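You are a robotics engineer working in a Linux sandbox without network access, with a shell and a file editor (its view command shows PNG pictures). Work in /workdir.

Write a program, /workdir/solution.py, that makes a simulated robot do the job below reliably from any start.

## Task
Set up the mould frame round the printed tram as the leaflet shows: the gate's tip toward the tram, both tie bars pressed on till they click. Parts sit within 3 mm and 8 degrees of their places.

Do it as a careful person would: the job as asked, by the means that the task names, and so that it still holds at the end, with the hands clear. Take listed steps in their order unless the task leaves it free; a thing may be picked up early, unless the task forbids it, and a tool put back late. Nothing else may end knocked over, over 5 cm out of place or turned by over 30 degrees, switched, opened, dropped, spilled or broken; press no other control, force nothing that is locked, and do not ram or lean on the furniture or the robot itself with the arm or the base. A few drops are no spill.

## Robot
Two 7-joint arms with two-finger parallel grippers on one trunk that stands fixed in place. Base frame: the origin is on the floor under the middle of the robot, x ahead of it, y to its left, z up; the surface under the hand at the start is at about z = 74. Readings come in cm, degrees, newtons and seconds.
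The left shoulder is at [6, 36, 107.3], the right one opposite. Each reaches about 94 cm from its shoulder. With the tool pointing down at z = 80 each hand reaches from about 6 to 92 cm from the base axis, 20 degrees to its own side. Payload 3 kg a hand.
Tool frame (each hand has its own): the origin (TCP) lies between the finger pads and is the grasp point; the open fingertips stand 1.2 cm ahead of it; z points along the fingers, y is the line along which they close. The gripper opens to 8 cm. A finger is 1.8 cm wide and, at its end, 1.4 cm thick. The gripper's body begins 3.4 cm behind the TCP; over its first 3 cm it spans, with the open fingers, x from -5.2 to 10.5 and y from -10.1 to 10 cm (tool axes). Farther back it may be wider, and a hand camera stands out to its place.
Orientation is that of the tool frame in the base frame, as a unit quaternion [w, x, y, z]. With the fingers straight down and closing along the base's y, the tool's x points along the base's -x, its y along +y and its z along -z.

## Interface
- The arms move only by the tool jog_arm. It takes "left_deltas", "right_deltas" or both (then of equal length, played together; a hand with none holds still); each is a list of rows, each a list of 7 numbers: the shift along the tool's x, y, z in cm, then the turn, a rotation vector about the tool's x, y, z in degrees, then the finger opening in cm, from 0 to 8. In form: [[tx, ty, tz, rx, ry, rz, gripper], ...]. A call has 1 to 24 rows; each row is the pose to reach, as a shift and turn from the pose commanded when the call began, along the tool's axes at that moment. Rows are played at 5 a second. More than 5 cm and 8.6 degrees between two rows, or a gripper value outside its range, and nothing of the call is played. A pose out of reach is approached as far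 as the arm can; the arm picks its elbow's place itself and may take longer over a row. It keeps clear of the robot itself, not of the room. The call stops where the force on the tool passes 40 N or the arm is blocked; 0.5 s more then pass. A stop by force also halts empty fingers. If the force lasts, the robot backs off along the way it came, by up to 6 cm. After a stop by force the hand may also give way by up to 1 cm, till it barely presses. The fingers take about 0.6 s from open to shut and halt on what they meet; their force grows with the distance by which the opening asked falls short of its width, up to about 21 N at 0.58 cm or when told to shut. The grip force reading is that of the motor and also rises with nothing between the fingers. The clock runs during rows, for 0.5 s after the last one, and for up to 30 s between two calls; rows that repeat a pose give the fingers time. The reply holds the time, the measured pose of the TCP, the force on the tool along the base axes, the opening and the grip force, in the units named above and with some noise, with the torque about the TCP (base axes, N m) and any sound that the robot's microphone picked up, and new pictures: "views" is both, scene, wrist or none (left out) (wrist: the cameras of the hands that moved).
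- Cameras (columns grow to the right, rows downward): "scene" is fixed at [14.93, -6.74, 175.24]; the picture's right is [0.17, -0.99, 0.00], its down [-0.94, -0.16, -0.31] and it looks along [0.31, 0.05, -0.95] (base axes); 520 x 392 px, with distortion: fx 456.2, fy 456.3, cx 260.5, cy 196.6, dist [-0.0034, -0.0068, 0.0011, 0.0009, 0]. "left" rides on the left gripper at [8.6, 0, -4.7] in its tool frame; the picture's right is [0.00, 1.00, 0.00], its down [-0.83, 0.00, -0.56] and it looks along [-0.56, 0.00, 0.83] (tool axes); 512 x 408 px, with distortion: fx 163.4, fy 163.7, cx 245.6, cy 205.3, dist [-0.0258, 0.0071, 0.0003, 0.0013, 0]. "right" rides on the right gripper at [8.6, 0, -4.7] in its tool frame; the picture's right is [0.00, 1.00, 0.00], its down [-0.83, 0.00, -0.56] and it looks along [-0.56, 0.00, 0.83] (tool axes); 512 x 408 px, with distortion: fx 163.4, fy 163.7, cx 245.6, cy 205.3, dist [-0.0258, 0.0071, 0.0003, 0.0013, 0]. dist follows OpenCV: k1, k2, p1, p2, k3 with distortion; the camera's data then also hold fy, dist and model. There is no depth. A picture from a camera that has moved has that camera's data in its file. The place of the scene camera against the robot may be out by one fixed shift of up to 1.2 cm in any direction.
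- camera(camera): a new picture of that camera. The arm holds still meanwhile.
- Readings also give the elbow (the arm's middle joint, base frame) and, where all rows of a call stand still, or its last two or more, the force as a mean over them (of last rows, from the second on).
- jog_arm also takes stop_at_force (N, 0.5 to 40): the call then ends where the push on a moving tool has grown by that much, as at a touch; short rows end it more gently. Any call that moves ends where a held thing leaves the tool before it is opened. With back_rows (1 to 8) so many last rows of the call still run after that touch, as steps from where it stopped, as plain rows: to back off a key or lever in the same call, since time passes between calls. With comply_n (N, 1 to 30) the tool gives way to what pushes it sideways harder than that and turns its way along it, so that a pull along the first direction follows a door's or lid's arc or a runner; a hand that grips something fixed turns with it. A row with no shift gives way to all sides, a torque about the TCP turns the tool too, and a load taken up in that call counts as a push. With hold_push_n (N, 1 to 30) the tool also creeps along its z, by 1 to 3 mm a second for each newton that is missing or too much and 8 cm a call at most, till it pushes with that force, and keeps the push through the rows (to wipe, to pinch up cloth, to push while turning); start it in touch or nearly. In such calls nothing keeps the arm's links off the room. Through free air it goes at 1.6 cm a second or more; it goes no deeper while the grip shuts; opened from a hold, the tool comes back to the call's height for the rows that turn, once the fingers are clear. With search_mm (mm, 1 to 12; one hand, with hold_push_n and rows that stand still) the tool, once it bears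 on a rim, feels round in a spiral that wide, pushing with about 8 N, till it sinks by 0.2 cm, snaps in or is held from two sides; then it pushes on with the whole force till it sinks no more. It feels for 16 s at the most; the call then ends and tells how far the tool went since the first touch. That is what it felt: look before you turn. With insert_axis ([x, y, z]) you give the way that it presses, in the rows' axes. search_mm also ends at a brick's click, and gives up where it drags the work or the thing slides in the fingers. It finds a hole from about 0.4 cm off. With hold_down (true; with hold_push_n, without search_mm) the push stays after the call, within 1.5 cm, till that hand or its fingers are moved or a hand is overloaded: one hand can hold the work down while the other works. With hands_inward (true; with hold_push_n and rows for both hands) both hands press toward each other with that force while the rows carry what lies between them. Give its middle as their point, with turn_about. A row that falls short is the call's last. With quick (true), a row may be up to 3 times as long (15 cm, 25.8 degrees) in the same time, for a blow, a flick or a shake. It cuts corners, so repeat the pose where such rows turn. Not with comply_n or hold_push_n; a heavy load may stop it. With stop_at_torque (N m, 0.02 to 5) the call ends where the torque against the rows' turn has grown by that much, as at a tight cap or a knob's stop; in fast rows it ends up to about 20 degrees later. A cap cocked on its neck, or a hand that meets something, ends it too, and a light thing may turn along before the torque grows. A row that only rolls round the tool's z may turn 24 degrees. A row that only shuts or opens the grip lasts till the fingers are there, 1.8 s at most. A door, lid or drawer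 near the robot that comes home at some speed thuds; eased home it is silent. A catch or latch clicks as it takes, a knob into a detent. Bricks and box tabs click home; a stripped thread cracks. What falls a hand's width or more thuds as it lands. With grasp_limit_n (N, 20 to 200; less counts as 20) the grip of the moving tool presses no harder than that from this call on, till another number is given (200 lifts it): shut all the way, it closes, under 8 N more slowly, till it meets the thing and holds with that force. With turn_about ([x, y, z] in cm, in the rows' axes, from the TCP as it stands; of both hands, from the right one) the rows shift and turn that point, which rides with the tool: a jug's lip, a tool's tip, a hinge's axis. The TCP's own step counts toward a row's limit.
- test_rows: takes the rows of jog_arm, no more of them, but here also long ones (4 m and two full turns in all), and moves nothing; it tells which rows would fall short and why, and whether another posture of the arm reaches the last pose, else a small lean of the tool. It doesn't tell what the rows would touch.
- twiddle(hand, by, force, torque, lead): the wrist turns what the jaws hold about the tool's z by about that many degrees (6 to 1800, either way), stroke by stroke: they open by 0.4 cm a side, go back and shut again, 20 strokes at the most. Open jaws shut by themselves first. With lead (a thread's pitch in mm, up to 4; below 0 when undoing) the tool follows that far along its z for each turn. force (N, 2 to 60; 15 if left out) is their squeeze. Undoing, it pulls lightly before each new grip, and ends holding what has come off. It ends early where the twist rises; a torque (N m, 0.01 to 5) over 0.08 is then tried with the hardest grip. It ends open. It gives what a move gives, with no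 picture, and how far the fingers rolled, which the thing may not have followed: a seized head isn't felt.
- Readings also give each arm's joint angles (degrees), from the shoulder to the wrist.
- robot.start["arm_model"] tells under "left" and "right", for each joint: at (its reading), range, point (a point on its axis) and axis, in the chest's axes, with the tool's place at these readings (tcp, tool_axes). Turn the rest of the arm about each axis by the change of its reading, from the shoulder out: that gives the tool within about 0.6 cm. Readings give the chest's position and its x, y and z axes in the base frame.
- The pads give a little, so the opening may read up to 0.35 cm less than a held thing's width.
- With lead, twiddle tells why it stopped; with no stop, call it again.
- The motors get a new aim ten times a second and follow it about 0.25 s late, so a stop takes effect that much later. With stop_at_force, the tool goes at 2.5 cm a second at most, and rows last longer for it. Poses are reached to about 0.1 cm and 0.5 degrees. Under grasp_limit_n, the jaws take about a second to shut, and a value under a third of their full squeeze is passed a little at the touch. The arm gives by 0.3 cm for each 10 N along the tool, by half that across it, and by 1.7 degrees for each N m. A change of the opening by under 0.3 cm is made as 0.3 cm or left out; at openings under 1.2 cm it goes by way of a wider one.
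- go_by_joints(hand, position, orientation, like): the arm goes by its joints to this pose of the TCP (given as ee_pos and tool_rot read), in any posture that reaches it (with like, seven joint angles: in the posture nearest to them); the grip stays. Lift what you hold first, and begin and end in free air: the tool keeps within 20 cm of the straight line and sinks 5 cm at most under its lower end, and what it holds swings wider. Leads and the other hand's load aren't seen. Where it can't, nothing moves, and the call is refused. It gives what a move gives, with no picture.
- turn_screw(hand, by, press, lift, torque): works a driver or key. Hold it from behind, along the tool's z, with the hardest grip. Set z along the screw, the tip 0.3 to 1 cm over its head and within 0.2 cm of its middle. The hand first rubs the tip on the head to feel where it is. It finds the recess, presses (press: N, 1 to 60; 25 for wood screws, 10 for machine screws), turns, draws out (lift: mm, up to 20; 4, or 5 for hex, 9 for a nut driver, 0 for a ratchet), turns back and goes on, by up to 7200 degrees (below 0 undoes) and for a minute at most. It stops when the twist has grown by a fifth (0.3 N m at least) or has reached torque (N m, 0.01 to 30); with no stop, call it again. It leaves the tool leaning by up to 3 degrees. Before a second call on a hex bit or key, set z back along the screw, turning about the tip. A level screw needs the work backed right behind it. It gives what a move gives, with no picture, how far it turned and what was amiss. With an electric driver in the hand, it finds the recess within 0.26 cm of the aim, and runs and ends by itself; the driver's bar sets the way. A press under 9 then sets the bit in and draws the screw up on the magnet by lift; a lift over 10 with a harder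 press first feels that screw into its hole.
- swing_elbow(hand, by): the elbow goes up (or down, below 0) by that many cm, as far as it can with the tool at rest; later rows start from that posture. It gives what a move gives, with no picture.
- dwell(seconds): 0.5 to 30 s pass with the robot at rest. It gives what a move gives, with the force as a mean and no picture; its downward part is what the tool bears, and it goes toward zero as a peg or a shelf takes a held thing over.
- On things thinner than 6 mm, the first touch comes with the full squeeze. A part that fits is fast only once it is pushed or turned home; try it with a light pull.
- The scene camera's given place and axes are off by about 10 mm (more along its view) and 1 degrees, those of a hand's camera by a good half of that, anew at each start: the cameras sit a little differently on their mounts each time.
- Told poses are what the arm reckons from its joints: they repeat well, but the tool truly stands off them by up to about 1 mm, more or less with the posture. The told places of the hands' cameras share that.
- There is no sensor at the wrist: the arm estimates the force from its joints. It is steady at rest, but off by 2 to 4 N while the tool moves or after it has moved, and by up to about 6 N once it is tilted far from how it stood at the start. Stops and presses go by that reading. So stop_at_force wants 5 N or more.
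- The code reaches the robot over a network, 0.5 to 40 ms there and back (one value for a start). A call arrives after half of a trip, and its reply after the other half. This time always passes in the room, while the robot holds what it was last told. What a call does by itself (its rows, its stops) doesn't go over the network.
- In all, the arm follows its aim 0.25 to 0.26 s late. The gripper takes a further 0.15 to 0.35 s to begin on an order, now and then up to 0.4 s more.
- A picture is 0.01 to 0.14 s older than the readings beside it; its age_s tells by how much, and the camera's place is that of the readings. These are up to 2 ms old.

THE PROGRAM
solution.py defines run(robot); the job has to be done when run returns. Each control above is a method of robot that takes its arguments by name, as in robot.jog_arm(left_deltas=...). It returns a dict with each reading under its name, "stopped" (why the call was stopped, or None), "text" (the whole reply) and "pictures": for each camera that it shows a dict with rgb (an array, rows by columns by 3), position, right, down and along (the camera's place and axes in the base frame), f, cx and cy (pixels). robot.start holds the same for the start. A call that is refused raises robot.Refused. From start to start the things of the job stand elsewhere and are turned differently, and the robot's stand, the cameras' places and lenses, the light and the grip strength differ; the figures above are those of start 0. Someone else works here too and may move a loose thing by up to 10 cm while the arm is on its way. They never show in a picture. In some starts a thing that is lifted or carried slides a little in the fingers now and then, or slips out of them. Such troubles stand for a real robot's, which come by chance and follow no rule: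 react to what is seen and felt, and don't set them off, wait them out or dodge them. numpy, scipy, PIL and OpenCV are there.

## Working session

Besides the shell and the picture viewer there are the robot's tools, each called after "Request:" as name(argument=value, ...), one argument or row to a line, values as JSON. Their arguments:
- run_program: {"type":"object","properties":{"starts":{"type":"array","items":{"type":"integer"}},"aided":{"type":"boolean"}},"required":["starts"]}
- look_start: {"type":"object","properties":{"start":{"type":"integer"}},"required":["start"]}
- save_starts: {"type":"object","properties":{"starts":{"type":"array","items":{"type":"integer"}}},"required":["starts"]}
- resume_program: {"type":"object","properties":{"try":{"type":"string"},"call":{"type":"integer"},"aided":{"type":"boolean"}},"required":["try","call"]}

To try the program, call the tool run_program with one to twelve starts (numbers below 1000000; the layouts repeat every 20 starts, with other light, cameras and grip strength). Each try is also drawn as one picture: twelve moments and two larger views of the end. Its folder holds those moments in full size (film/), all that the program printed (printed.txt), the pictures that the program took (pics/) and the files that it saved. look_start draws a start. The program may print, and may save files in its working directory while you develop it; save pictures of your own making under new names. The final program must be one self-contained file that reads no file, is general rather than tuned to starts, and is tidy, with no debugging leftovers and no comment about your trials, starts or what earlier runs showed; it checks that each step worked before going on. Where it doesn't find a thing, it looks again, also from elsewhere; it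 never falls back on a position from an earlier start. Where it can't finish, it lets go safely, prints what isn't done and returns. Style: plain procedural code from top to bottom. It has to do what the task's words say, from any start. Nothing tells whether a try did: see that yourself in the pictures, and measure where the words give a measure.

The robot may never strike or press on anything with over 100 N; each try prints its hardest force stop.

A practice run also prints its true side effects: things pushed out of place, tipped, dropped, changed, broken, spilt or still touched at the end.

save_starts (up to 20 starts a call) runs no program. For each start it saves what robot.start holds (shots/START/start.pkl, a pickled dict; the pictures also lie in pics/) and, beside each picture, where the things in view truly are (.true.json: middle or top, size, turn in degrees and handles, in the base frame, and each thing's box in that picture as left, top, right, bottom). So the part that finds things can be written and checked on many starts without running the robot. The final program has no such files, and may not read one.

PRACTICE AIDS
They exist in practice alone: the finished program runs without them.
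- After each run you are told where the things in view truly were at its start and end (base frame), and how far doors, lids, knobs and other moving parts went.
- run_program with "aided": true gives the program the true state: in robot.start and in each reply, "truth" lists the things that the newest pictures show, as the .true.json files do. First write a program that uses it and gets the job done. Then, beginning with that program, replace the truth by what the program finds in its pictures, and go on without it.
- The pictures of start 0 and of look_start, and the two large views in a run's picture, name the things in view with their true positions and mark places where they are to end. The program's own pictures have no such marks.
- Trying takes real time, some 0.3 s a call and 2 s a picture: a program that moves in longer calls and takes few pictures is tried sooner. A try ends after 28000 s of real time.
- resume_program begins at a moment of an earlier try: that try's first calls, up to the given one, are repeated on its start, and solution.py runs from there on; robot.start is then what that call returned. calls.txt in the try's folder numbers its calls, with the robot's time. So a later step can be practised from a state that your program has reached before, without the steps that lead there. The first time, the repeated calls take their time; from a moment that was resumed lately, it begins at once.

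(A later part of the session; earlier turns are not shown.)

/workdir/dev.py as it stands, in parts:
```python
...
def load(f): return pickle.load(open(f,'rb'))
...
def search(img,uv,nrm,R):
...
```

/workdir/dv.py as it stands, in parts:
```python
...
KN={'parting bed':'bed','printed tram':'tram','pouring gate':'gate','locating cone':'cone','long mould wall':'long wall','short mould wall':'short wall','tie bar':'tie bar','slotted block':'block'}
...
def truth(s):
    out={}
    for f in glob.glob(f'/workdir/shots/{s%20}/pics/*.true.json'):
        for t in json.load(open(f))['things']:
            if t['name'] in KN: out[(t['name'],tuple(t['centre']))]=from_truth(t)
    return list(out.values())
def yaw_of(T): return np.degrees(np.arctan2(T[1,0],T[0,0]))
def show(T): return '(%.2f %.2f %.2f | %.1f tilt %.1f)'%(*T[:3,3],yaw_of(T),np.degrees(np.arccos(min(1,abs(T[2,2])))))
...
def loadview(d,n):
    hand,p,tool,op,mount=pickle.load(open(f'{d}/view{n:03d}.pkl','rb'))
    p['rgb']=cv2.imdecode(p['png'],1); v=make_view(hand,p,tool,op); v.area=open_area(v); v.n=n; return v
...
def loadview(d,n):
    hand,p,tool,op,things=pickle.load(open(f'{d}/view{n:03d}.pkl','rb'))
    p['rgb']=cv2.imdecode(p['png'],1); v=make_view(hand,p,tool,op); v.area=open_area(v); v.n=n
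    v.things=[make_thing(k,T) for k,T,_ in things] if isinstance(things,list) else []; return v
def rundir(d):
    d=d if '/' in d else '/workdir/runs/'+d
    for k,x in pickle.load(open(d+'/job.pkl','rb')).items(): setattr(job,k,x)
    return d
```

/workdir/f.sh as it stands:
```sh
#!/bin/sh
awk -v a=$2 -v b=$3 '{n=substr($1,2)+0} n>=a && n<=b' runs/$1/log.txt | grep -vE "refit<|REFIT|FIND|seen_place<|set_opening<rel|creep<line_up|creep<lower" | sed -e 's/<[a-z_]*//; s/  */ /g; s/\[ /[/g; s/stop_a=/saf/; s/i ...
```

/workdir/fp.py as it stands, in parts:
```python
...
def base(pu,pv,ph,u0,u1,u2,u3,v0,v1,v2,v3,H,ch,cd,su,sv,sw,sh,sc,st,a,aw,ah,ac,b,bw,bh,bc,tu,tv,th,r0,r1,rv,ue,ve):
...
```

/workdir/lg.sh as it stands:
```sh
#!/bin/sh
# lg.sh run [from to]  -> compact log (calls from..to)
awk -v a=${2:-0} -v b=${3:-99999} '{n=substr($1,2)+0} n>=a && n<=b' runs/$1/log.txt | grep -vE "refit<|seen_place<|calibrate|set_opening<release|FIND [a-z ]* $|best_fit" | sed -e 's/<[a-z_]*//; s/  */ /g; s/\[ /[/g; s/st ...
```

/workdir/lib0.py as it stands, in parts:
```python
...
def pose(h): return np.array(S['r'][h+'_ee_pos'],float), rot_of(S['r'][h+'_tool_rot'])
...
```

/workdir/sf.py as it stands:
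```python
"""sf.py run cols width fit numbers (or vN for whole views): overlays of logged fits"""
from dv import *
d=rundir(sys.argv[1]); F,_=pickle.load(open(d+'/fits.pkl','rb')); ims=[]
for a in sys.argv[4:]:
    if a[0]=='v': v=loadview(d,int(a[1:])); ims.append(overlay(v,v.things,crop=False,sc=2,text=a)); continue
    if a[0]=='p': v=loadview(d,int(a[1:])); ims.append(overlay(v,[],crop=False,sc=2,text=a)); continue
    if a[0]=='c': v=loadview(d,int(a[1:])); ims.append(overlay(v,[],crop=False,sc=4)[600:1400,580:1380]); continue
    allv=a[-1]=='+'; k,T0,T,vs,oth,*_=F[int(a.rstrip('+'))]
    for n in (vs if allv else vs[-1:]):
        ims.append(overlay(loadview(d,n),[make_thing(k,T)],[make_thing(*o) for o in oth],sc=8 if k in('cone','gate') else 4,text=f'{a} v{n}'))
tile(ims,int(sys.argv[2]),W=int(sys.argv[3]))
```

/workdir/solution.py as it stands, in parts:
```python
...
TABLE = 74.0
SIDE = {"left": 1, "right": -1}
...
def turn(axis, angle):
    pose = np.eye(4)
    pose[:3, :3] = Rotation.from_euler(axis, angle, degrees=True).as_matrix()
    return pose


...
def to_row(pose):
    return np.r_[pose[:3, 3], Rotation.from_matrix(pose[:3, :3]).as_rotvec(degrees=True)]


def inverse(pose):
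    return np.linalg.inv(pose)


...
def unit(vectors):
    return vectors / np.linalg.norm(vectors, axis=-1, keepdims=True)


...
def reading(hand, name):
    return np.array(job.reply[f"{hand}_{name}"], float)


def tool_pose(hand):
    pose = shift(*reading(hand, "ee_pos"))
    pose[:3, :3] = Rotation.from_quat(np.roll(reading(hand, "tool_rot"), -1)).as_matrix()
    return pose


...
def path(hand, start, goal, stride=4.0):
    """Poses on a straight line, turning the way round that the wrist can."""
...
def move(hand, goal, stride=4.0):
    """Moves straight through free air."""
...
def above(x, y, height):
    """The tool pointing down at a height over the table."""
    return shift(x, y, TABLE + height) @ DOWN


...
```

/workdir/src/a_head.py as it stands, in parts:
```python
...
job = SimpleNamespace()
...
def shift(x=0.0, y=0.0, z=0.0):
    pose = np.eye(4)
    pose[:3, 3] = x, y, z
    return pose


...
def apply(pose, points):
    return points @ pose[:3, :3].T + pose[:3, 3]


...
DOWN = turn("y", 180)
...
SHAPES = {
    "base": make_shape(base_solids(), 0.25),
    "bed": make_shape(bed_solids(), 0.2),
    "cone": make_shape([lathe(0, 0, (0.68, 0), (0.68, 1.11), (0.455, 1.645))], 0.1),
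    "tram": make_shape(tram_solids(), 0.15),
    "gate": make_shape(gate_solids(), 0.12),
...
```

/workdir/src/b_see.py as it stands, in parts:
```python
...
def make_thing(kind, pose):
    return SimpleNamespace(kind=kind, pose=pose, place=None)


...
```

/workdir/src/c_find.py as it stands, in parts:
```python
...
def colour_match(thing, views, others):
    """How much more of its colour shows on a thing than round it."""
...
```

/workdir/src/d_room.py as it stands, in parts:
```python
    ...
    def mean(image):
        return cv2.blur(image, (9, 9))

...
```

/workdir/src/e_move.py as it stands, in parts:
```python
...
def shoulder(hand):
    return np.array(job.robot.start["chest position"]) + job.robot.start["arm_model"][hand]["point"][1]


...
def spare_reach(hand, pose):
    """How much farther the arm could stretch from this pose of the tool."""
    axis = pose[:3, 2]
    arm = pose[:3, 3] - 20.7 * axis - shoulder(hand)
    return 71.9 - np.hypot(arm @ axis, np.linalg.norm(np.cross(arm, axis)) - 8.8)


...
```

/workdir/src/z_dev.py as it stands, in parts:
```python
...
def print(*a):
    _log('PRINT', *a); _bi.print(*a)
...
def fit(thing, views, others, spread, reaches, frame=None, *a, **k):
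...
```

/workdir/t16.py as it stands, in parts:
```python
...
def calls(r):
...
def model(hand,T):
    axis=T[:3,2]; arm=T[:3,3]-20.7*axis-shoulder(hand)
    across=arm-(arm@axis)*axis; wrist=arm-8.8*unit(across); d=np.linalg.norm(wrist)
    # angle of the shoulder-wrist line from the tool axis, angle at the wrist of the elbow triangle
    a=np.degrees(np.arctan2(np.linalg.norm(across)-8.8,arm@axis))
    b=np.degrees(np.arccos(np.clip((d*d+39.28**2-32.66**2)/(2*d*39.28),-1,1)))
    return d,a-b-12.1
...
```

```bash
cd /workdir; cat > t17.py <<'E'
from t16 import *
P=[]
for s in range(20):
    job.robot.start=pickle.load(open('shots/%d/start.pkl'%s,'rb'))
    for t in truth(s):
        T=shift(*t.pose[:2,3],75.5)@DOWN; h='left' if t.pose[1,3]>0 else 'right'
        d,q=model(h,T); d2,q2=model(h,shift(z=11)@T); P.append((*t.pose[:2,3],))
        if d<30 or q<5 or spare_reach(h,T)<6: print(s,t.kind,t.pose[:2,3],h,'d %.1f/%.1f q6 %.0f reach %.1f other %.1f'%(d,d2,q,spare_reach(h,T),spare_reach('left' if h=='right' else 'right',T)),shoulder(h))
P=np.array(P); print(P.min(0),P.max(0))
E
python t17.py; grep -n "^#" runs/015_start48/raw.txt | wc -l; grep -E "stopped|body|short" runs/015_start48/raw.txt | sort | uniq -c | sort -rn | cut -c1-260 | head -12; ./f.sh 015_start48 255 330 | head -50
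```

```text
0 cone [ 40.1 -16.6] right d 32.4/30.4 q6 5 reach 39.5 other 16.9 [  6.01 -35.99 107.31]
0 short wall [39.5 16. ] left d 32.2/30.2 q6 4 reach 39.7 other 17.7 [  6.01  36.01 107.31]
0 short wall [35.5 13.9] left d 30.2/28.1 q6 2 reach 41.7 other 21.5 [  6.01  36.01 107.31]
1 tie bar [40.2 20.6] left d 30.8/28.7 q6 3 reach 41.1 other 13.5 [  6.    36.02 107.3 ]
2 cone [72.7  3.8] left d 66.2/65.3 q6 47 reach 5.7 other 2.1 [  6.    36.01 107.3 ]
2 tie bar [86.9 16.2] left d 75.3/74.5 q6 69 reach -3.4 other -16.3 [  6.    36.01 107.3 ]
4 tram [ 36.5 -22.2] right d 27.0/24.7 q6 -2 reach 44.9 other 13.9 [  6.01 -36.   107.3 ]
4 cone [32.2 -9.4] right d 30.6/28.5 q6 3 reach 41.3 other 26.9 [  6.01 -36.   107.3 ]
4 cone [ 39.9 -28. ] right d 28.3/26.0 q6 -0 reach 43.6 other 7.3 [  6.01 -36.   107.3 ]
4 short wall [41.4 24.8] left d 30.4/28.3 q6 2 reach 41.5 other 9.4 [  6.01  36.   107.3 ]
4 short wall [37.4 22.4] left d 27.7/25.4 q6 -1 reach 44.2 other 13.3 [  6.01  36.   107.3 ]
4 block [43.3 26. ] left d 31.8/29.8 q6 4 reach 40.1 other 7.4 [  6.01  36.   107.3 ]
5 tram [ 35.3 -28.1] right d 24.2/21.5 q6 -5 reach 47.7 other 9.2 [  6.02 -36.   107.32]
5 cone [ 35.5 -22.5] right d 26.1/23.6 q6 -3 reach 45.8 other 14.1 [  6.02 -36.   107.32]
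5 cone [ 34.1 -17.9] right d 27.0/24.6 q6 -2 reach 44.9 other 18.7 [  6.02 -36.   107.32]
5 short wall [40.5 28.6] left d 28.7/26.5 q6 0 reach 43.2 other 6.5 [  6.02  36.   107.32]
6 short wall [43.7 25. ] left d 32.4/30.5 q6 5 reach 39.5 other 8.0 [  5.99  35.98 107.3 ]
7 gate [ 35.2  -36.79] right d 23.2/20.4 q6 -7 reach 48.7 other 1.4 [  6.01 -36.01 107.31]
7 tie bar [29.6  8.3] left d 29.7/27.6 q6 2 reach 42.2 other 29.0 [  6.01  35.99 107.31]
8 gate [29.55 -7.19] right d 30.5/28.4 q6 3 reach 41.4 other 30.0 [  6.01 -36.01 107.29]
8 cone [ 29.9 -15.8] right d 25.1/22.5 q6 -4 reach 46.8 other 22.4 [  6.01 -36.01 107.29]
8 tie bar [34.6 33.5] left d 22.8/19.9 q6 -7 reach 49.1 other 4.6 [  6.01  35.99 107.29]
9 short wall [42.1 25.9] left d 30.8/28.7 q6 3 reach 41.1 other 8.1 [  5.99  36.01 107.31]
9 tie bar [44.8 35.5] left d 32.0/30.0 q6 4 reach 39.9 other -1.5 [  5.99  36.01 107.31]
10 gate [ 40.35 -27.32] right d 28.8/26.6 q6 1 reach 43.1 other 7.7 [  6.   -36.01 107.3 ]
10 cone [ 38.9 -33.3] right d 26.6/24.2 q6 -2 reach 45.3 other 3.1 [  6.   -36.01 107.3 ]
10 cone [ 39.1 -16. ] right d 31.9/29.9 q6 4 reach 40.0 other 17.9 [  6.   -36.01 107.3 ]
10 short wall [38.1 14.1] left d 32.0/30.1 q6 4 reach 39.9 other 20.0 [  6.    35.99 107.3 ]
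12 gate [ 38.52 -19.03] right d 30.0/27.9 q6 2 reach 41.9 other 15.7 [  6.   -35.99 107.29]
12 long wall [42.8 25. ] left d 31.6/29.6 q6 4 reach 40.3 other 8.5 [  6.    36.01 107.29]
12 short wall [38.3 24. ] left d 28.0/25.7 q6 -1 reach 43.9 other 11.5 [  6.    36.01 107.29]
12 short wall [33.8 23. ] left d 24.5/21.9 q6 -5 reach 47.4 other 14.4 [  6.    36.01 107.29]
13 tie bar [39.2 28. ] left d 27.7/25.4 q6 -1 reach 44.2 other 7.6 [  6.    36.01 107.3 ]
14 tram [34.4  8.9] left d 32.4/30.5 q6 5 reach 39.5 other 26.2 [  6.   36.  107.3]
14 short wall [42.  28.1] left d 30.2/28.1 q6 2 reach 41.7 other 6.2 [  6.   36.  107.3]
15 cone [ 41.9 -19.5] right d 32.6/30.7 q6 5 reach 39.3 other 13.5 [  6.02 -36.   107.31]
16 cone [ 38.5 -17.8] right d 30.5/28.4 q6 3 reach 41.4 other 16.7 [  6.01 -35.99 107.3 ]
16 long wall [44.1 28.8] left d 32.0/30.0 q6 4 reach 39.9 other 4.6 [  6.01  36.01 107.3 ]
16 short wall [39.7 27.3] left d 28.3/26.0 q6 -0 reach 43.6 other 8.0 [  6.01  36.01 107.3 ]
16 short wall [35.3 25.9] left d 24.8/22.2 q6 -5 reach 47.1 other 11.2 [  6.01  36.01 107.3 ]
16 block [41.9 28.1] left d 30.1/28.0 q6 2 reach 41.8 other 6.3 [  6.01  36.01 107.3 ]
17 tram [ 40.9 -18.6] right d 32.2/30.2 q6 4 reach 39.7 other 14.8 [  5.98 -36.01 107.29]
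17 cone [ 38.2 -31.5] right d 26.2/23.7 q6 -3 reach 45.7 other 5.0 [  5.98 -36.01 107.29]
17 cone [ 43.2 -26.5] right d 31.6/29.6 q6 4 reach 40.3 other 7.0 [  5.98 -36.01 107.29]
19 short wall [44.4 31.1] left d 31.9/29.9 q6 4 reach 40.0 other 2.5 [  6.04  36.   107.3 ]
19 short wall [40.7 33.8] left d 28.2/25.9 q6 -0 reach 43.7 other 1.9 [  6.04  36.   107.3 ]
[ 28.7  -36.79] [86.9 35.5]
413
      4 left hand out of reach, approached as far as the arm can: row 1 (row 1: the arm would meet the robot's body; short by 1.0 cm and 8.0 degrees)
      4 left hand out of reach, approached as far as the arm can: row 1 (row 1: the arm would meet the robot's body; short by 0.9 cm and 7.0 degrees)
      2 stopped in row 5 (right hand): it sank and bears again, or is held from two sides; the commanded pose is now the measured one
      2 stopped in row 3 (right hand): the force on the tool changed by as much as was asked; the commanded pose now lies on the row's line, as far along as the tool got
      2 stopped in row 12 (left hand): the force on the tool changed by as much as was asked; the commanded pose now lies on the row's line, as far along as the tool got
      2 left hand out of reach, approached as far as the arm can: row 15 (row 15: the arm would meet the robot's body; short by 0.9 cm and 7.0 degrees)
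      2 left hand out of reach, approached as far as the arm can: row 14 (row 14: the arm would meet the robot's body; short by 0.4 cm and 3.0 degrees)
      2 left hand out of reach, approached as far as the arm can: row 1 (row 1: the arm would meet the robot's body; short by 0.8 cm and 7.0 degrees)
      2 left hand out of reach, approached as far as the arm can: row 1 (row 1: the arm would meet the robot's body; short by 0.8 cm and 6.0 degrees)
      1 stopped in row 5 (left hand): it sank and bears again, or is held from two sides; the commanded pose is now the measured one
      1 stopped in row 4 (right hand): the force on the tool changed by as much as was asked; the commanded pose now lies on the row's line, as far along as the tool got
      1 stopped in row 3 (left hand): the force on the tool changed by as much as was asked; the commanded pose now lies on the row's line, as far along as the tool got
#256 line_up HAND fit117 short wall v67 H0 0.93 [-0. -0.01 0.05] H1 0.97 [-0. -0.14 -0. ] 
#259 creep jog r saf8 (47.82 -7.28 84.65|-179.7 t0.4) miss [0.02 -0.05 -0.05] F [-0.5 1.8 1.2] w0.36 
#260 seat jog r (47.75 -7.26 84.66|-179.7 t0.2) miss [0.1 -0.03 -0.04] F [2.8 1.5 0.9] w0.36 
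#261 seat jog r (47.83 -7.26 84.62|179.8 t0.4) miss [-0.12 -0.03 -0.08] F [-3.7 1.5 1.3] w0.36 
#262 seat jog r (47.81 -7.26 84.62|179.8 t0.1) miss [0.01 -0.03 -0.08] F [-0.9 1.3 0.6] w0.36 
#263 creep jog r saf8 (47.82 -7.23 79.68|179.8 t0.1) miss [0.02 -0. 0.19] F [-0.5 1.2 1.4] w0.36 TOUCH 
#266 in_place fit120 short wall v68 (47.86 -7.20 75.23|0.0 t0.1) d [0. 0.01 0.01 -0.1 0.02 -0.08] s1.00
#266 put_in IN_PLACE short wall True 
#266 fill CHOOSE short wall (52.29 23.37 74.80|111.4 t0.0) left cost 1.5 grip (0.00 0.00 4.55|-0.0 t10.0) open 1.8 
#274 set_opening jog l (52.34 23.21 79.42|111.3 t10.1) miss [0.02 -0. 0.07] F [-0.1 -1.9 0.3] w0.34 
#278 line_up HAND fit125 short wall v71 H0 0.93 [0. -0.03 0.03] H1 0.97 [-0.09 0.29 0. ] 
#281 line_up HAND fit127 short wall v72 H0 0.90 [0.01 -0. 0.03] H1 0.92 [-0.04 0.24 0. ] 
#284 creep jog l saf8 (47.90 7.16 85.52|-0.1 t9.9) miss [0.01 -0.02 0.7 ] F [-1.9 0. -0.6] w0.34 TOUCH 
#285 creep jog l saf8 (47.85 7.12 85.48|-0.1 t9.9) miss [-0.04 -0.06 5.87] F [-2.1 -0.3 0. ] w0.34 TOUCH 
#286 seat jog l hold_p=10 search=2.5 (47.73 7.22 79.82|-0.1 t10.0) miss [-0.12 0.1 -5.66] F [-1.4 0.7 -0.5] w0.34 SANK
#289 in_place fit130 short wall v73 (47.89 7.19 75.14|-0.2 t0.1) d [-0. 0.02 0.01 -0.14 -0.01 -0.17] s1.00
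#289 put_in IN_PLACE short wall True 
#289 fill CHOOSE tie bar (34.67 33.32 74.21|47.1 t0.2) left cost 0.5 grip (0.00 0.00 1.35|-0.0 t0.0) open 3.2 
#294 fill PRINT tie bar: the hand met something on its way down
#302 fill CHOOSE tie bar (34.66 33.36 74.11|47.0 t0.4) left cost 0.5 grip (0.00 0.00 1.35|180.0 t0.0) open 3.2 
#307 fill PRINT tie bar: the hand met something on its way down
#315 fill CHOOSE tie bar (34.66 33.40 74.11|47.2 t0.6) left cost 1.7 grip (-2.00 0.00 1.35|-0.0 t0.0) open 3.2 
#316 move jog l (33.77 33.54 88.41|69.9 t0.2) miss [0.47 1.61 2.41] F [-0.1 -0.8 -2.7] w3.24 ["left hand out of reach, approached as far as the arm ca
#317 move jog l (33.77 33.54 88.40|70.0 t0.3) miss [0.47 1.61 2.4 ] F [-0.5 -0.6 -2.4] w3.24 ["left hand out of reach, approached as far as the arm ca
#318 move jog l (33.78 33.54 88.40|70.0 t0.3) miss [0.48 1.61 2.4 ] F [-0.6 -0.5 -2.3] w3.24 ["left hand out of reach, approached as far as the arm ca
#318 fill PRINT tie bar: the arm fell short of its aim
#325 fill CHOOSE tie bar (34.67 33.37 74.02|47.1 t0.7) left cost 1.7 grip (-2.00 0.00 1.35|-0.0 t0.0) open 3.2 
#326 move jog l (33.79 33.52 88.43|70.2 t0.1) miss [0.48 1.62 2.43] F [1.6 0.6 -2.2] w3.22 ["left hand out of reach, approached as far as the arm can:
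#327 move jog l (33.79 33.54 88.43|70.3 t0.1) miss [0.48 1.64 2.43] F [1.5 0.6 -2.5] w3.22 ["left hand out of reach, approached as far as the arm can:
#328 move jog l (33.79 33.54 88.43|70.3 t0.1) miss [0.48 1.64 2.43] F [1.5 0.4 -2.4] w3.22 ["left hand out of reach, approached as far as the arm can:
#328 fill PRINT tie bar: the arm fell short of its aim
```

```bash
cd /workdir; ls runs/015_start48 | grep -v view | head -20; ls runs/015_start48/film | head -20; python - <<'E'
import cv2,glob,numpy as np
ims=[cv2.imread(sorted(glob.glob(f'/workdir/runs/015_start{s}/film/*'))[-3]) for s in (47,48)]
print([i.shape for i in ims])
cv2.imwrite('/workdir/v/a.png',np.hstack([cv2.resize(i,None,fx=560/i.shape[1],fy=560/i.shape[1]) for i in ims]))
E
```

```text
calls.txt
film
film.png
fits.pkl
job.pkl
log.txt
maps.npz
pics
printed.txt
raw.txt
solution.py
00_0s.png
01_25s.png
02_55s.png
03_94s.png
04_118s.png
05_148s.png
06_186s.png
07_232s.png
08_294s.png
09_363s.png
10_454s.png
11_564s.png
[(400, 640, 3), (400, 640, 3)]
```

View /workdir/v/a.png

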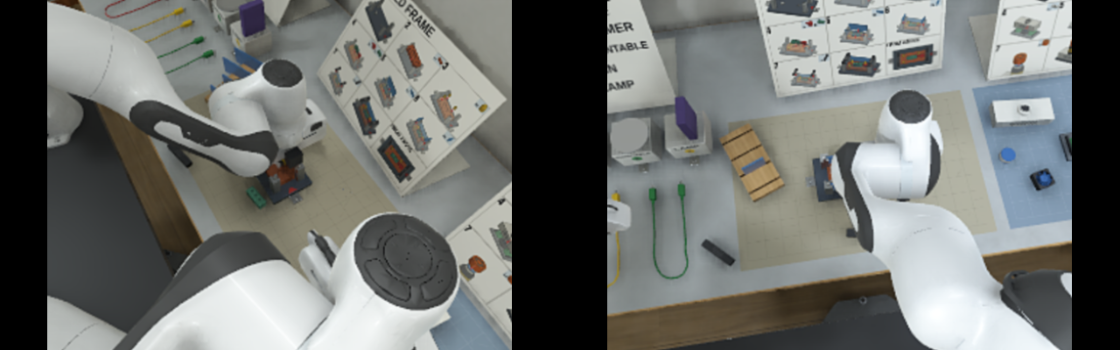

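```bash
cd /workdir; cp solution.py /tmp/sol_dev_015.py; cat src/[a-y]_*.py > solution.py; cat >> solution.py <<'E'

def run(robot):
    job.robot, job.reply = robot, robot.start
    job.aim = {hand: tool_pose(hand) for hand in SIDE}
    job.opening = {hand: 8.0 for hand in SIDE}
    job.load=None; job.clicks=0
    np.set_printoptions(suppress=True,precision=1,linewidth=200)
    f=open('out.txt','w')
    def P(*a): print(*a,file=f,flush=True)
    def test(hand,poses):
        rows=[[*map(float,to_row(inverse(job.aim[hand])@p)),3.0] for p in poses]
        r=robot.test_rows(**{hand+'_deltas':rows}); return r
    def gbj(hand,T,like):
        q=np.roll(Rotation.from_matrix(T[:3,:3]).as_quat(),1)
        job.reply=robot.go_by_joints(hand=hand,position=[float(x) for x in T[:3,3]],orientation=[float(x) for x in q],like=like)
        job.aim[hand]=tool_pose(hand); P('gbj',hand,job.reply['time'],reading(hand,'ee_pos'),reading(hand,'joint angles'),job.reply['stopped'])
    for hand in SIDE:
        move(hand,above(30,62*SIDE[hand],38)); P(hand,reading(hand,'joint angles'),reading(hand,'elbow'))
    first=True
    for hand,pts in (('left',[(34.6,33.5),(30,25),(30,8),(34,-1)]),('right',[(34.6,33.5),(30,25),(34,1)])):
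        gbj(hand,above(48,26*SIDE[hand],36),[0,0,0,135,0,45,0])
        for x,y in pts:
            move(hand,above(x+4,y,30)); P('at',hand,x,y,reading(hand,'joint angles'),reading(hand,'elbow'))
            out=np.array([x-6,y-36*SIDE[hand],0]); out=unit(out); az=np.degrees(np.arctan2(out[1],out[0]))
            for lean in (0,10,20,-10):
                line=''
                for roll in range(-150,151,30):
                    R=turn('z',az)@turn('y',lean)@turn('z',roll-45*SIDE[hand])@DOWN
                    top=shift(x,y,TABLE+24)@R; 
                    poses=path(hand,job.aim[hand],top,30)[3::4]+[top]+[shift(x,y,TABLE+h)@R for h in (20,16,13,10,7,4,1.4)]
                    r=test(hand,poses)
                    if first: P(r); first=False
                    t=r['text'] if isinstance(r,dict) else str(r)
                    if 'short' in t and lean==0 and roll%90==0: P('    ',t[:400])
                    line+=' X' if 'short by' in t else ' .'
                P('  lean',lean,line)
        move(hand,above(45,26*SIDE[hand],36)); move(hand,above(30,62*SIDE[hand],38)); P(hand,reading(hand,'joint angles'))
E
```

```text
(no output)
```

Request:
run_program(
  starts=[8],
)

```text
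start 8: the program ran to its end; ended at 40 s after 325 calls; force stops 0; side effects: none; picture: runs/016_start8/film.png
truly, at the start (base frame, cm): parting bed middle [58.0, -17.6, 75.1], turned 89.0 degrees; printed tram middle [41.2, -16.7, 75.1], turned 74.0 degrees; pouring gate middle [29.5, -6.2, 74.9], turned -87.0 degrees; locating cone middle [41.3, 2.8, 74.8], turned -39.0 degrees; locating cone middle [28.7, -0.7, 74.8], turned -62.0 degrees; locating cone middle [29.9, -15.8, 74.8], turned -132.0 degrees; long mould wall middle [60.8, 26.6, 77.3], turned -68.0 degrees; long mould wall middle [56.5, 25.0, 77.3], turned -69.0 degrees; short mould wall middle [52.3, 23.3, 77.3], turned -69.0 degrees; short mould wall middle [48.0, 21.6, 77.3], turned -69.0 degrees; tie bar middle [33.8, 0.8, 74.6], turned 169.0 degrees; tie bar middle [34.6, 33.5, 74.6], turned -43.0 degrees; mould leaflet middle [80.9, -4.2, 87.3], turned -87.0 degrees; slotted block middle [54.4, 24.1, 74.9], turned -69.0 degrees; green plug middle [50.2, 40.7, 74.7], turned -90.0 degrees; dust filter middle [46.8, -35.5, 75.0], turned 90.0 degrees
truly, at the end (base frame, cm): parting bed middle [58.0, -17.6, 75.1], turned 89.0 degrees; printed tram middle [41.2, -16.7, 75.1], turned 74.0 degrees; pouring gate middle [29.5, -6.2, 74.9], turned -87.0 degrees; locating cone middle [41.3, 2.8, 74.8], turned -39.0 degrees; locating cone middle [28.7, -0.7, 74.8], turned -62.0 degrees; locating cone middle [29.9, -15.8, 74.8], turned -132.0 degrees; long mould wall middle [60.8, 26.6, 77.3], turned -68.0 degrees; long mould wall middle [56.5, 25.0, 77.3], turned -69.0 degrees; short mould wall middle [52.3, 23.3, 77.3], turned -69.0 degrees; short mould wall middle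 [48.0, 21.6, 77.3], turned -69.0 degrees; tie bar middle [33.8, 0.8, 74.6], turned 169.0 degrees; tie bar middle [34.6, 33.5, 74.6], turned -43.0 degrees; yellow lead middle [38.6, 59.0, 74.3]; red lead middle [38.5, 74.0, 74.3]; filter chassis middle [46.8, -57.0, 75.0], turned -90.0 degrees; yellow plug middle [50.1, 62.3, 74.7], turned -90.0 degrees
```

```bash
cd /workdir; cut -c1-330 runs/016_start8/out.txt
```

```text
left [-16.6 -41.2 -25.5 145.4 -17.1  73.7 -31.4] [ -9.6  35.  136. ]
right [-10.6 -43.4 -30.2 145.3 -20.9  75.1 -27.9] [-11.  -37.  135.1]
gbj left 9.1 [ 48.   26.1 110. ] [ 16.5 -21.7  -2.8 137.1  -1.3  64.4  14.3] None
at left 34.6 33.5 [ 11.7 -38.8  -7.  159.   -5.1  59.9   8.7] [ -6.9  39.7 137.1]
{'stopped': None, 'text': 'left hand would fall short: row 6 (row 6: joint 2, 7 at its end (1 is at the shoulder); short by 0.2 cm and 6.0 degrees; another posture of the arm reaches the last pose)', 'left hand would fall short': 'row 6 (row 6: joint 2, 7 at its end (1 is at the shoulder); short by 0.2 cm and 6.0 degrees; anothe
  lean 0  X X . . . . . . . . .
  lean 10  . . . . . . . . . . .
  lean 20  . . . . . . . . . . .
  lean -10  X X X X X X X X X X X
at left 30 25 [ 18.9 -44.9   2.6 162.9   2.3  62.1  19.6] [ -9.7  41.  135.5]
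  lean 0  X X . . . . . . . . .
  lean 10  X X . . . . . . . . .
  lean 20  . X . . . . . . . . .
  lean -10  X X X X X X X X X X X
at left 30 8 [ 26.3 -25.6  18.1 148.3   9.5  56.6  37.4] [ -1.   36.6 139.2]
     left hand would fall short: row 6, 7, 8, 9, 10, 11, 12, 13, 14 (row 6: the arm would meet the robot's body; short by 0.2 cm and 55.0 degrees; another posture of the arm reaches the last pose)
  lean 0  X X X . . . . . . . .
  lean 10  X X X . . . . . . . .
  lean 20  X X X . . . . . . . .
  lean -10  X X X . . . . . . . .
at left 34 -1 [ 25.   -8.5  23.4 132.2   4.4  55.7  45.8] [  7.2  31.8 139.7]
     left hand would fall short: row 6, 7, 8, 9, 10, 11, 12, 13, 14 (row 6: the arm would meet the robot's body; short by 0.2 cm and 56.0 degrees; another posture of the arm reaches the last pose)
  lean 0  X X X . . . . . . . .
  lean 10  X X X . . . . . . . .
  lean 20  X X X . . . . . . . .
  lean -10  X X X . . . . . . . .
left [ -7.2 -45.  -32.7 145.1 -23.   76.1 -25.6]
gbj right 23.8 [ 48.  -26.1 110. ] [  8.7 -21.4   4.2 136.7   1.5  64.8  12.1] None
at right 34.6 33.5 [ 52.   49.8  25.6  51.2 -19.8  82.4  72.1] [ 21. -11. 122.]
     right hand would fall short: row 6, 7, 8, 9, 10, 11, 12, 13, 14 (row 6: joint 7 at its end (1 is at the shoulder); short by 0.3 cm and 97.0 degrees; another posture of the arm reaches the last pose)
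  lean 0  . . . . . . . . X X X
  lean 10  . . . . . . . . X X X
  lean 20  X X X X X X X X X X X
  lean -10  . . . . . . . . X X X
at right 30 25 [ 40.7  25.9  29.6  91.3 -13.4  66.4  73.5] [ 18.7 -19.7 132.6]
     right hand would fall short: row 6, 7, 8, 9, 10, 11, 12, 13, 14 (row 6: joint 7 at its end (1 is at the shoulder); short by 0.3 cm and 84.0 degrees; another posture of the arm reaches the last pose)
  lean 0  . . . . . . . . X X X
  lean 10  . . . . . . . . X X X
  lean 20  . . . . . . . . X X X
  lean -10  . . . . . . . . X X X
at right 34 1 [ 24.4  -8.6  24.  132.5   4.4  55.6  45.8] [  7.1 -31.8 139.7]
     right hand would fall short: row 6, 7, 8, 9, 10, 11, 12, 13, 14 (row 6: the arm would meet the robot's body; short by 0.2 cm and 56.0 degrees; another posture of the arm reaches the last pose)
  lean 0  . . . . . . . . X X X
  lean 10  . . . . . . . . X X X
  lean 20  . . . . . . . . X X X
  lean -10  . . . . . . . . X X X
right [ -9.6 -43.4 -30.8 145.  -21.3  75.2 -27.4]
```

```bash
cd /workdir; python - <<'E'
from t16 import *
job.robot.start=pickle.load(open('shots/8/start.pkl','rb'))
import re
for n,o,blk in calls('015_start48'):
    if 289<=n<=307 or 206<=n<=0:
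        T,j,e=o.get('left',(None,)*3)
        if T is not None: print(n,show(T),j,'d %.1f q6 %.0f'%model('left',T),re.search(r'left_wrist_force: (.*)',blk).group(1),(re.findall(r'\n(stopped.*|.*out of reach.*)',blk) or [''])[0][:100])
E
grep -nE "met something|CHOOSE tie" runs/015_start48/log.txt | cut -c1-150 | head -5; ./lg.sh 015_start48 289 294
```

```text
290 (34.64 33.29 85.97 | 47.3 tilt 0.2) [-126.5   26.8  115.4  172.5  -53.1   30.7  -92.4] d 19.9 q6 20 [-0.4, -0.5, -1.6] 
291 (34.62 33.42 82.52 | 47.2 tilt 0.1) [-117.5   11.   108.5  172.8  -44.8   14.8  -97.6] d 20.3 q6 10 [0.6, -0.8, -1.2] 
293 (34.69 33.37 82.54 | 46.7 tilt 0.1) [-117.    10.9  108.2  172.7  -44.6   14.8  -98.1] d 20.4 q6 10 [1.3, -0.6, -2.3] 
294 (34.70 33.43 80.78 | 46.7 tilt 0.1) [ -85.     2.4   82.9  174.   -22.6    6.1 -112.9] d 20.8 q6 5 [-0.5, -0.1, 0.1] left hand out of reach, approached as far as the arm can: row 5 (row 5: joint 4 at its end (1 is at 
295 (34.79 33.42 105.37 | 46.7 tilt 0.1) [-132.    61.   141.6  160.7  -33.9   76.7  -97.5] d 27.5 q6 66 [-0.4, 0.7, -2.3] 
296 (34.66 33.37 99.89 | 46.7 tilt 0.2) [-133.3   57.7  136.   166.5  -39.2   67.9  -96.8] d 24.1 q6 56 [-0.7, -0.2, -1.4] 
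297 (35.96 25.31 99.97 | 180.0 tilt 0.2) [-123.4   45.6  141.2  162.9  -31.5   59.8   44.3] d 26.6 q6 53 [-1.0, 0.4, -0.6] 
299 (42.65 33.32 99.99 | 179.9 tilt 0.2) [-125.4   39.9  129.3  154.6  -35.6   58.8   31.7] d 31.0 q6 50 [-1.2, 0.3, -0.4] 
301 (35.95 41.29 99.94 | 179.9 tilt 0.2) [-141.9   57.9  130.5  163.6  -43.7   69.3   24.7] d 25.3 q6 54 [-0.9, -0.1, -3.0] 
303 (34.66 33.35 85.99 | -132.7 tilt 0.2) [-130.1   24.6  120.1  173.   -48.9   28.8   84.9] d 20.0 q6 20 [0.3, 0.5, -0.3] 
304 (34.65 33.38 82.50 | -132.8 tilt 0.3) [-117.7   10.6  109.2  172.9  -42.7   14.3   80.9] d 20.4 q6 10 [0.7, 0.2, -1.9] 
306 (34.71 33.35 82.38 | -132.7 tilt 0.3) [-116.8   10.   108.6  172.9  -41.9   13.8   80.4] d 20.5 q6 10 [0.9, 0.2, -1.4] 
307 (34.74 33.33 80.86 | -132.7 tilt 0.0) [-87.9   2.9  85.1 173.7 -25.7   6.7  70. ] d 20.9 q6 6 [1.3, -1.5, -1.2] left hand out of reach, approached as far as the arm can: row 4 (row 4: the arm would meet the robot
261:#289 fill<run CHOOSE tie bar (34.67 33.32 74.21|47.1 t0.2) left cost 0.5 grip (0.00 0.00 1.35|-0.0 t0.0) open 3.2  
267:#294 fill<run PRINT tie bar: the hand met something on its way down
271:#302 fill<run CHOOSE tie bar (34.66 33.36 74.11|47.0 t0.4) left cost 0.5 grip (0.00 0.00 1.35|180.0 t0.0) open 3.2  
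277:#307 fill<run PRINT tie bar: the hand met something on its way down
281:#315 fill<run CHOOSE tie bar (34.66 33.40 74.11|47.2 t0.6) left cost 1.7 grip (-2.00 0.00 1.35|-0.0 t0.0) open 3.2  
#289 in_place fit130 short wall v73 (47.89 7.19 75.14|-0.2 t0.1) d [-0. 0.02 0.01 -0.14 -0.01 -0.17] s1.00
#289 put_in IN_PLACE short wall True 
#289 fill CHOOSE tie bar (34.67 33.32 74.21|47.1 t0.2) left cost 0.5 grip (0.00 0.00 1.35|-0.0 t0.0) open 3.2 
#292 come_down REFIT tie bar 0.79 
#292 come_down FIND tie bar (34.66 33.37 74.03|46.8 t0.1)0.80 
#294 creep jog l saf8 (34.70 33.43 80.78|46.7 t0.1) miss [-0. 0.02 5.29] F [-0.5 -0.1 0.1] w3.24 ['left hand out of reach, approached as far as the arm can: row 5 (row 5:
#294 fill PRINT tie bar: the hand met something on its way down
```

```bash
cd /workdir; cat > t18.py <<'E'
"""slide hypotheses against truth: first in-hand view of each line-up"""
from dv import *
import collections
R=[]
for r in sys.argv[1:]:
    d=rundir(r); F,TR=pickle.load(open(d+'/fits.pkl','rb'))
    for i,f in enumerate(F):
        if len(f)!=5: continue
        k,T0,T,vs,oth=f; v=loadview(d,vs[-1]); mid=(SHAPES[k].low+SHAPES[k].high)/2
        job.things=[make_thing(*o) for o in oth]
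        for t in TR.get(v.n,[]):
            if isinstance(t,dict) and KN.get(t.get('name'))==k and np.linalg.norm(np.array(t['centre'])-apply(T0,mid))<2:
                R.append((r,i,k,v.n,T0,np.array(t['centre']),oth))
pickle.dump(R,open('inhand.pkl','wb')); print(len(R))
E
python t18.py 014_start4{0,3,4,5,6} 014_start52 015_start{41,42,47,48,49,50,51,53,54,55,56,57} 013_start{23,25,30,32}
cat > t19.py <<'E'
from dv import *
R=pickle.load(open('inhand.pkl','rb')); out=[]
for r,i,k,n,T0,c,oth in R:
    d=rundir(r); v=loadview(d,n); mid=(SHAPES[k].low+SHAPES[k].high)/2; things=[make_thing(*o) for o in oth]
    e=c-apply(T0,mid)
    if np.hypot(*e[:2])>0.35: continue
    Tt=shift(z=e[2])@T0 if abs(e[2])>0.17 else T0   # nearly true
    rows=[]
    for drop in (-0.9,-0.6,-0.3,0,0.3,0.6,0.9):
        t=make_thing(k,shift(z=-drop)@Tt)
        t.pose,s=fit(t,[v],things,(0.03,0.05,0.01,0.2,0.3,0.4),(3,2,1.5),v.tool)
        rows.append((s,colour_match(t,[v],things)))
    out.append((r,i,k,np.array(rows)))
pickle.dump(out,open('o19.pkl','wb'))
for k in SHAPES:
    A=np.array([o[3] for o in out if o[2]==k])
    if len(A):
        print(k,len(A)); print('  s  ',np.percentile(A[:,:,0],[5,50,95],axis=0).tolist().__repr__() and np.median(A[:,:,0],0),'min true',np.percentile(A[:,3,0],[0,5]));print('  col',np.median(A[:,:,1],0),'min true',np.percentile(A[:,3,1],[0,5]))
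        for name,S in(('s',A[:,:,0]),('col',A[:,:,1]),('s*c',A[:,:,0]*A[:,:,1])): print('   ',name,np.bincount(S.argmax(1),minlength=7))
E
python t19.py
```

```text
524
bed 48
  s   [0.21 0.19 0.25 0.81 0.25 0.22 0.14] min true [0.14 0.24]
  col [0.94 0.97 0.99 0.98 0.71 0.32 0.23] min true [0.17 0.61]
    s [ 3  0  1 43  0  0  1]
    col [ 5  8 21 14  0  0  0]
    s*c [ 5  0  0 43  0  0  0]
cone 128
  s   [0.2  0.17 0.2  0.73 0.18 0.24 0.22] min true [0.1  0.27]
  col [0.39 0.54 0.8  0.96 0.71 0.31 0.22] min true [0.52 0.75]
    s [  1   1   0 118   3   4   1]
    col [  0   0   1 117   9   0   1]
    s*c [  0   0   0 123   3   2   0]
tram 38
  s   [0.3  0.3  0.31 0.65 0.38 0.3  0.27] min true [0.47 0.53]
  col [0.75 0.89 0.98 0.98 0.82 0.17 0.06] min true [0.91 0.93]
    s [ 0  0  1 37  0  0  0]
    col [ 0  0  8 15  5  1  9]
    s*c [ 0  0  1 37  0  0  0]
gate 43
  s   [0.21 0.12 0.19 0.65 0.18 0.22 0.21] min true [0.24 0.3 ]
  col [0.57 0.79 0.97 1.   0.81 0.42 0.36] min true [1. 1.]
    s [ 2  1  0 38  1  1  0]
    col [ 0  0  3 40  0  0  0]
    s*c [ 0  0  0 39  2  2  0]
long wall 80
  s   [0.64 0.76 0.89 0.94 0.87 0.73 0.61] min true [0.27 0.79]
  col [0.34 0.37 0.37 0.34 0.26 0.27 0.29] min true [0.07 0.15]
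    s [ 0  0 10 65  4  0  1]
    col [35 14  9  5  3  5  9]
    s*c [ 9  8 21 30  7  1  4]
short wall 74
  s   [0.74 0.8  0.88 0.93 0.87 0.83 0.81] min true [0.8  0.86]
  col [0.67 0.91 0.99 0.99 0.86 0.81 0.77] min true [0.74 0.88]
    s [ 0  1 14 51  6  1  1]
    col [ 2 11 41 18  0  0  2]
    s*c [ 1  0 17 54  0  0  2]
tie bar 86
  s   [0.22 0.27 0.37 0.78 0.36 0.27 0.2 ] min true [0.38 0.5 ]
  col [0.78 0.83 0.83 0.88 0.76 0.57 0.44] min true [0.25 0.39]
    s [ 0  0  4 82  0  0  0]
    col [ 7 20 15 32  3  6  3]
    s*c [ 0  1  3 82  0  0  0]
```

```bash
cd /workdir; cat > t20.py <<'E'
from dv import *
for r in sys.argv[1:]:
    d=rundir(r); F,TR=pickle.load(open(d+'/fits.pkl','rb')); D={h:[] for h in SIDE}
    for f in F:
        if f[0]=='base' and len(f[3])==1 and f[5][0]==0.15:
            hand,p,tool,op,_=pickle.load(open(f'{d}/view{f[3][0]:03d}.pkl','rb'))
            D[hand].append(tool[:3,:3].T@(f[2][:3,3]-f[1][:3,3]))
    print(r[-2:],*['%s %s sd %s'%(h[0],np.mean(D[h],0),np.std(D[h],0)) for h in SIDE if D[h]],'L-R',job.base['left'][:3,3]-job.base['right'][:3,3])
E
python t20.py 014_start4{0,3,4,5,6} 014_start52 015_start{41,42,47,48,49,50,51,53,54,55,56,57} | sed 's/  */ /g; s/\[ /[/g'; python sf.py 015_start55 2 560 134 144
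```

```text
40 l [-0.02 -0.01 -0.01] sd [0.04 0.01 0.02] r [-0.02 0.01 0.01] sd [0.03 0.01 0.02] L-R [-0.07 0.04 0. ]
43 l [-0.01 -0.02 -0.05] sd [0.02 0.03 0.04] r [-0. 0.01 0. ] sd [0.02 0.02 0.01] L-R [-0.06 -0.11 -0. ]
44 l [-0.03 -0.02 0.01] sd [0.02 0.02 0.03] r [0.04 0.02 0.05] sd [0.02 0.03 0.02] L-R [-0.03 -0.02 -0. ]
45 l [-0.01 -0.01 0.01] sd [0.03 0.02 0.02] r [0.02 0.01 -0. ] sd [0.02 0.01 0.01] L-R [-0.03 -0.1 -0. ]
46 l [0. -0.01 -0.02] sd [0.01 0.01 0.02] r [-0.02 0. 0.01] sd [0.03 0.01 0.02] L-R [0.05 0.1 0. ]
52 l [0.02 -0.01 -0.03] sd [0.01 0.01 0.01] r [0.05 0.08 0.09] sd [0.07 0.08 0.08] L-R [-0.11 0.07 -0. ]
41 l [-0.01 -0. 0. ] sd [0.02 0.02 0.02] r [-0. -0. -0.02] sd [0.02 0.01 0.01] L-R [0.12 0.01 0. ]
42 l [-0.08 -0.02 -0.14] sd [0.05 0.09 0.05] r [0.01 0.01 0.01] sd [0.02 0.01 0.02] L-R [0.03 0.02 0. ]
47 l [-0.01 -0.01 0.01] sd [0.01 0.01 0.03] r [0.01 0.01 0.01] sd [0.01 0.01 0.01] L-R [0.07 -0.1 -0. ]
48 l [-0.01 -0.03 0.01] sd [0.03 0.04 0.02] r [-0.01 0. -0.01] sd [0.03 0.02 0.02] L-R [0.14 -0.07 -0. ]
49 l [-0. -0.03 -0.01] sd [0.02 0.02 0.02] r [-0.01 0.01 0.01] sd [0.02 0.01 0.01] L-R [0.17 -0.03 -0. ]
50 l [-0.03 -0.01 0.02] sd [0.03 0.02 0.02] r [-0.01 0.01 -0.01] sd [0.02 0.01 0.02] L-R [-0. -0.04 -0. ]
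51 l [-0.02 -0.01 -0.02] sd [0.02 0.02 0.02] r [-0.01 0.02 -0. ] sd [0.02 0.01 0.01] L-R [-0.09 0.12 -0. ]
53 l [-0.02 -0.01 -0.02] sd [0.02 0.02 0.03] r [-0.01 0. -0.01] sd [0.02 0.01 0.02] L-R [0.04 0.09 -0. ]
54 l [-0.02 -0. 0.01] sd [0.03 0.01 0.02] r [-0.01 0.01 0.01] sd [0.02 0.02 0.01] L-R [0.11 0.02 0. ]
55 l [0.04 0.12 0.08] sd [0.2 0.08 0.07] r [-0.03 -0. -0.06] sd [0.01 0.02 0.02] L-R [-0.22 -0.01 0. ]
56 l [-0. -0.01 0.01] sd [0.02 0.02 0.03] r [0.01 0. 0.02] sd [0.02 0.01 0.01] L-R [-0.07 0.04 0. ]
57 l [0. -0.01 -0.03] sd [0.02 0.02 0.01] r [-0. -0.01 -0.01] sd [0.03 0.02 0.01] L-R [-0.01 -0.1 -0. ]
```

View /workdir/v/a.png

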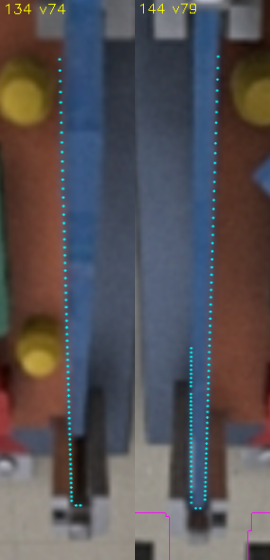

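```bash
cd /workdir; cat > t21.py <<'E'
from dv import *
for r in sys.argv[1:]:
    d=rundir(r); F,TR=pickle.load(open(d+'/fits.pkl','rb')); print(r)
    for h in SIDE:
      o=[]
      for f in F:
        if f[0]=='base' and len(f[3])==1 and f[5][0]==0.15:
            hand,p,tool,op,_=pickle.load(open(f'{d}/view{f[3][0]:03d}.pkl','rb'))
            if hand==h: o.append('v%d y%.0f %s'%(f[3][0],yaw_of(tool),(tool[:3,:3].T@(f[2][:3,3]-f[1][:3,3])*100).round().astype(int)))
      print(h,to_row(job.mount[h]),'; '.join(o[::2]))
E
python t21.py 015_start55 014_start52 015_start42 | sed 's/  */ /g; s/\[ /[/g'; grep calibrate runs/015_start55/log.txt | cut -c1-140 | sed 's/  */ /g'
```

```text
015_start55
left [-0.18 -0.36 0.83 0.04 0.31 -0.22] v36 y45 [18 -9 14]; v38 y46 [19 -8 16]; v57 y90 [22 8 15]; v61 y90 [21 18 14]; v63 y90 [18 17 16]; v70 y90 [21 18 14]; v72 y90 [19 15 16]; v74 y90 [17 19 13]; v78 y90 [24 16 5]; v82 y-180 [-19 8 2]; v84 y-180 [-21 6 0]; v88 y-179 [-20 11 1]; v92 y180 [-19 14 -1]; v94 y-180 [-22 10 1]; v107 y-179 [-18 14 -1]
right [-0.17 0.37 -1.82 0.01 0.54 0.28] v26 y-90 [-4 -1 -5]; v28 y-90 [-2 -1 -5]; v32 y-75 [-3 -1 -4]; v41 y-180 [-5 3 -7]; v43 y-180 [-3 2 -6]; v52 y-90 [-3 0 -6]
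014_start52
left [-0.16 -0.07 -0.18 0.62 -0.09 0.02] v31 y90 [2 -1 -1]; v33 y90 [1 -1 -2]; v52 y90 [1 -1 -1]; v61 y90 [2 1 -4]; v63 y90 [-1 0 -2]; v67 y90 [2 -3 -5]
right [0.65 0.4 -1.05 -0.28 -0.3 -0.51] v36 y-90 [9 16 14]; v38 y-90 [8 14 15]; v42 y-120 [1 13 21]; v46 y-90 [8 15 13]; v48 y-90 [7 13 15]; v57 y-90 [14 0 -5]; v71 y-180 [-6 0 6]; v73 y-180 [-6 -1 3]
015_start42
left [-0.09 0.46 0.25 -0.3 0.49 0.41] v46 y105 [1 -6 1]; v48 y105 [3 -3 -1]; v57 y90 [-9 0 -13]; v61 y90 [-10 7 -15]; v63 y90 [-14 6 -13]; v70 y90 [-10 5 -17]; v72 y90 [-14 8 -16]; v79 y90 [-14 6 -15]; v81 y90 [-11 4 -15]; v107 y90 [-12 6 -15]; v109 y90 [-13 6 -14]; v113 y90 [-12 4 -20]; v122 y180 [-2 -13 -15]; v124 y-180 [-3 -16 -14]; v133 y-180 [-4 -16 -23]; v142 y180 [-8 -16 -16]; v144 y-180 [-7 -18 -15]
right [-0.81 0.03 -0.91 0.14 -0.26 0.54] v31 y-90 [2 1 5]; v33 y-90 [3 2 0]; v37 y-90 [1 1 2]; v41 y-120 [0 4 3]; v43 y-120 [2 3 1]; v52 y180 [1 1 -1]; v117 y180 [-4 0 -2]; v119 y180 [-1 3 0]
#26 calibrate<survey fit0 base v4 (57.91 -0.00 74.00|-90.0 t0.0) d [-0.65 0.19 0. -0. -0. 0.07] s0.74
#26 calibrate<survey fit1 base v4 (57.91 -0.00 74.00|-90.0 t0.0) d [-0. 0. 0. -0. -0. 0.02] s0.81
#26 calibrate<survey fit2 base v6 (57.91 -0.00 74.00|-90.0 t0.0) d [-0. 0. -0. -0. -0. 0.] s0.83
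#26 calibrate<survey fit3 base v7 (57.91 -0.00 74.00|-90.0 t0.0) d [-0. 0. 0. -0. -0. 0.] s0.84
#26 calibrate<survey fit4 base v8 (57.91 -0.00 74.00|-90.0 t0.0) d [ 0. 0. 0. -0. -0. -0.] s0.80
#26 calibrate<survey fit5 base v9 (57.91 -0.00 74.00|-90.0 t0.0) d [ 0. -0. 0. 0. 0. 0.] s0.78
#26 calibrate<survey fit6 base v10 (57.91 -0.00 74.00|-90.0 t0.0) d [-0. -0. -0. 0. -0. 0.] s0.84
#26 calibrate<survey fit7 base v11 (57.91 -0.00 74.00|-90.0 t0.0) d [ 0. 0. 0. -0. -0. -0.] s0.84
#54 calibrate<survey fit8 base v16 (57.69 -0.01 74.00|-90.0 t0.0) d [ 0.19 -0. -0. -0. -0. 0.07] s0.74
#54 calibrate<survey fit9 base v16 (57.69 -0.01 74.00|-90.0 t0.0) d [-0. 0. -0. -0. 0. 0.01] s0.78
#54 calibrate<survey fit10 base v18 (57.69 -0.01 74.00|-90.0 t0.0) d [ 0. 0. 0. -0. 0. 0.] s0.83
#54 calibrate<survey fit11 base v19 (57.69 -0.01 74.00|-90.0 t0.0) d [-0. -0. 0. 0. -0. -0.] s0.81
#54 calibrate<survey fit12 base v20 (57.69 -0.01 74.00|-90.0 t0.0) d [ 0. 0. 0. -0. -0. -0.] s0.78
#54 calibrate<survey fit13 base v21 (57.69 -0.01 74.00|-90.0 t0.0) d [ 0. 0. -0. -0. -0. 0.] s0.75
#54 calibrate<survey fit14 base v22 (57.69 -0.01 74.00|-90.0 t0.0) d [ 0. 0. -0. -0. 0. -0.] s0.76
#54 calibrate<survey fit15 base v23 (57.69 -0.01 74.00|-90.0 t0.0) d [-0. -0. -0. -0. -0. 0.] s0.73
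```

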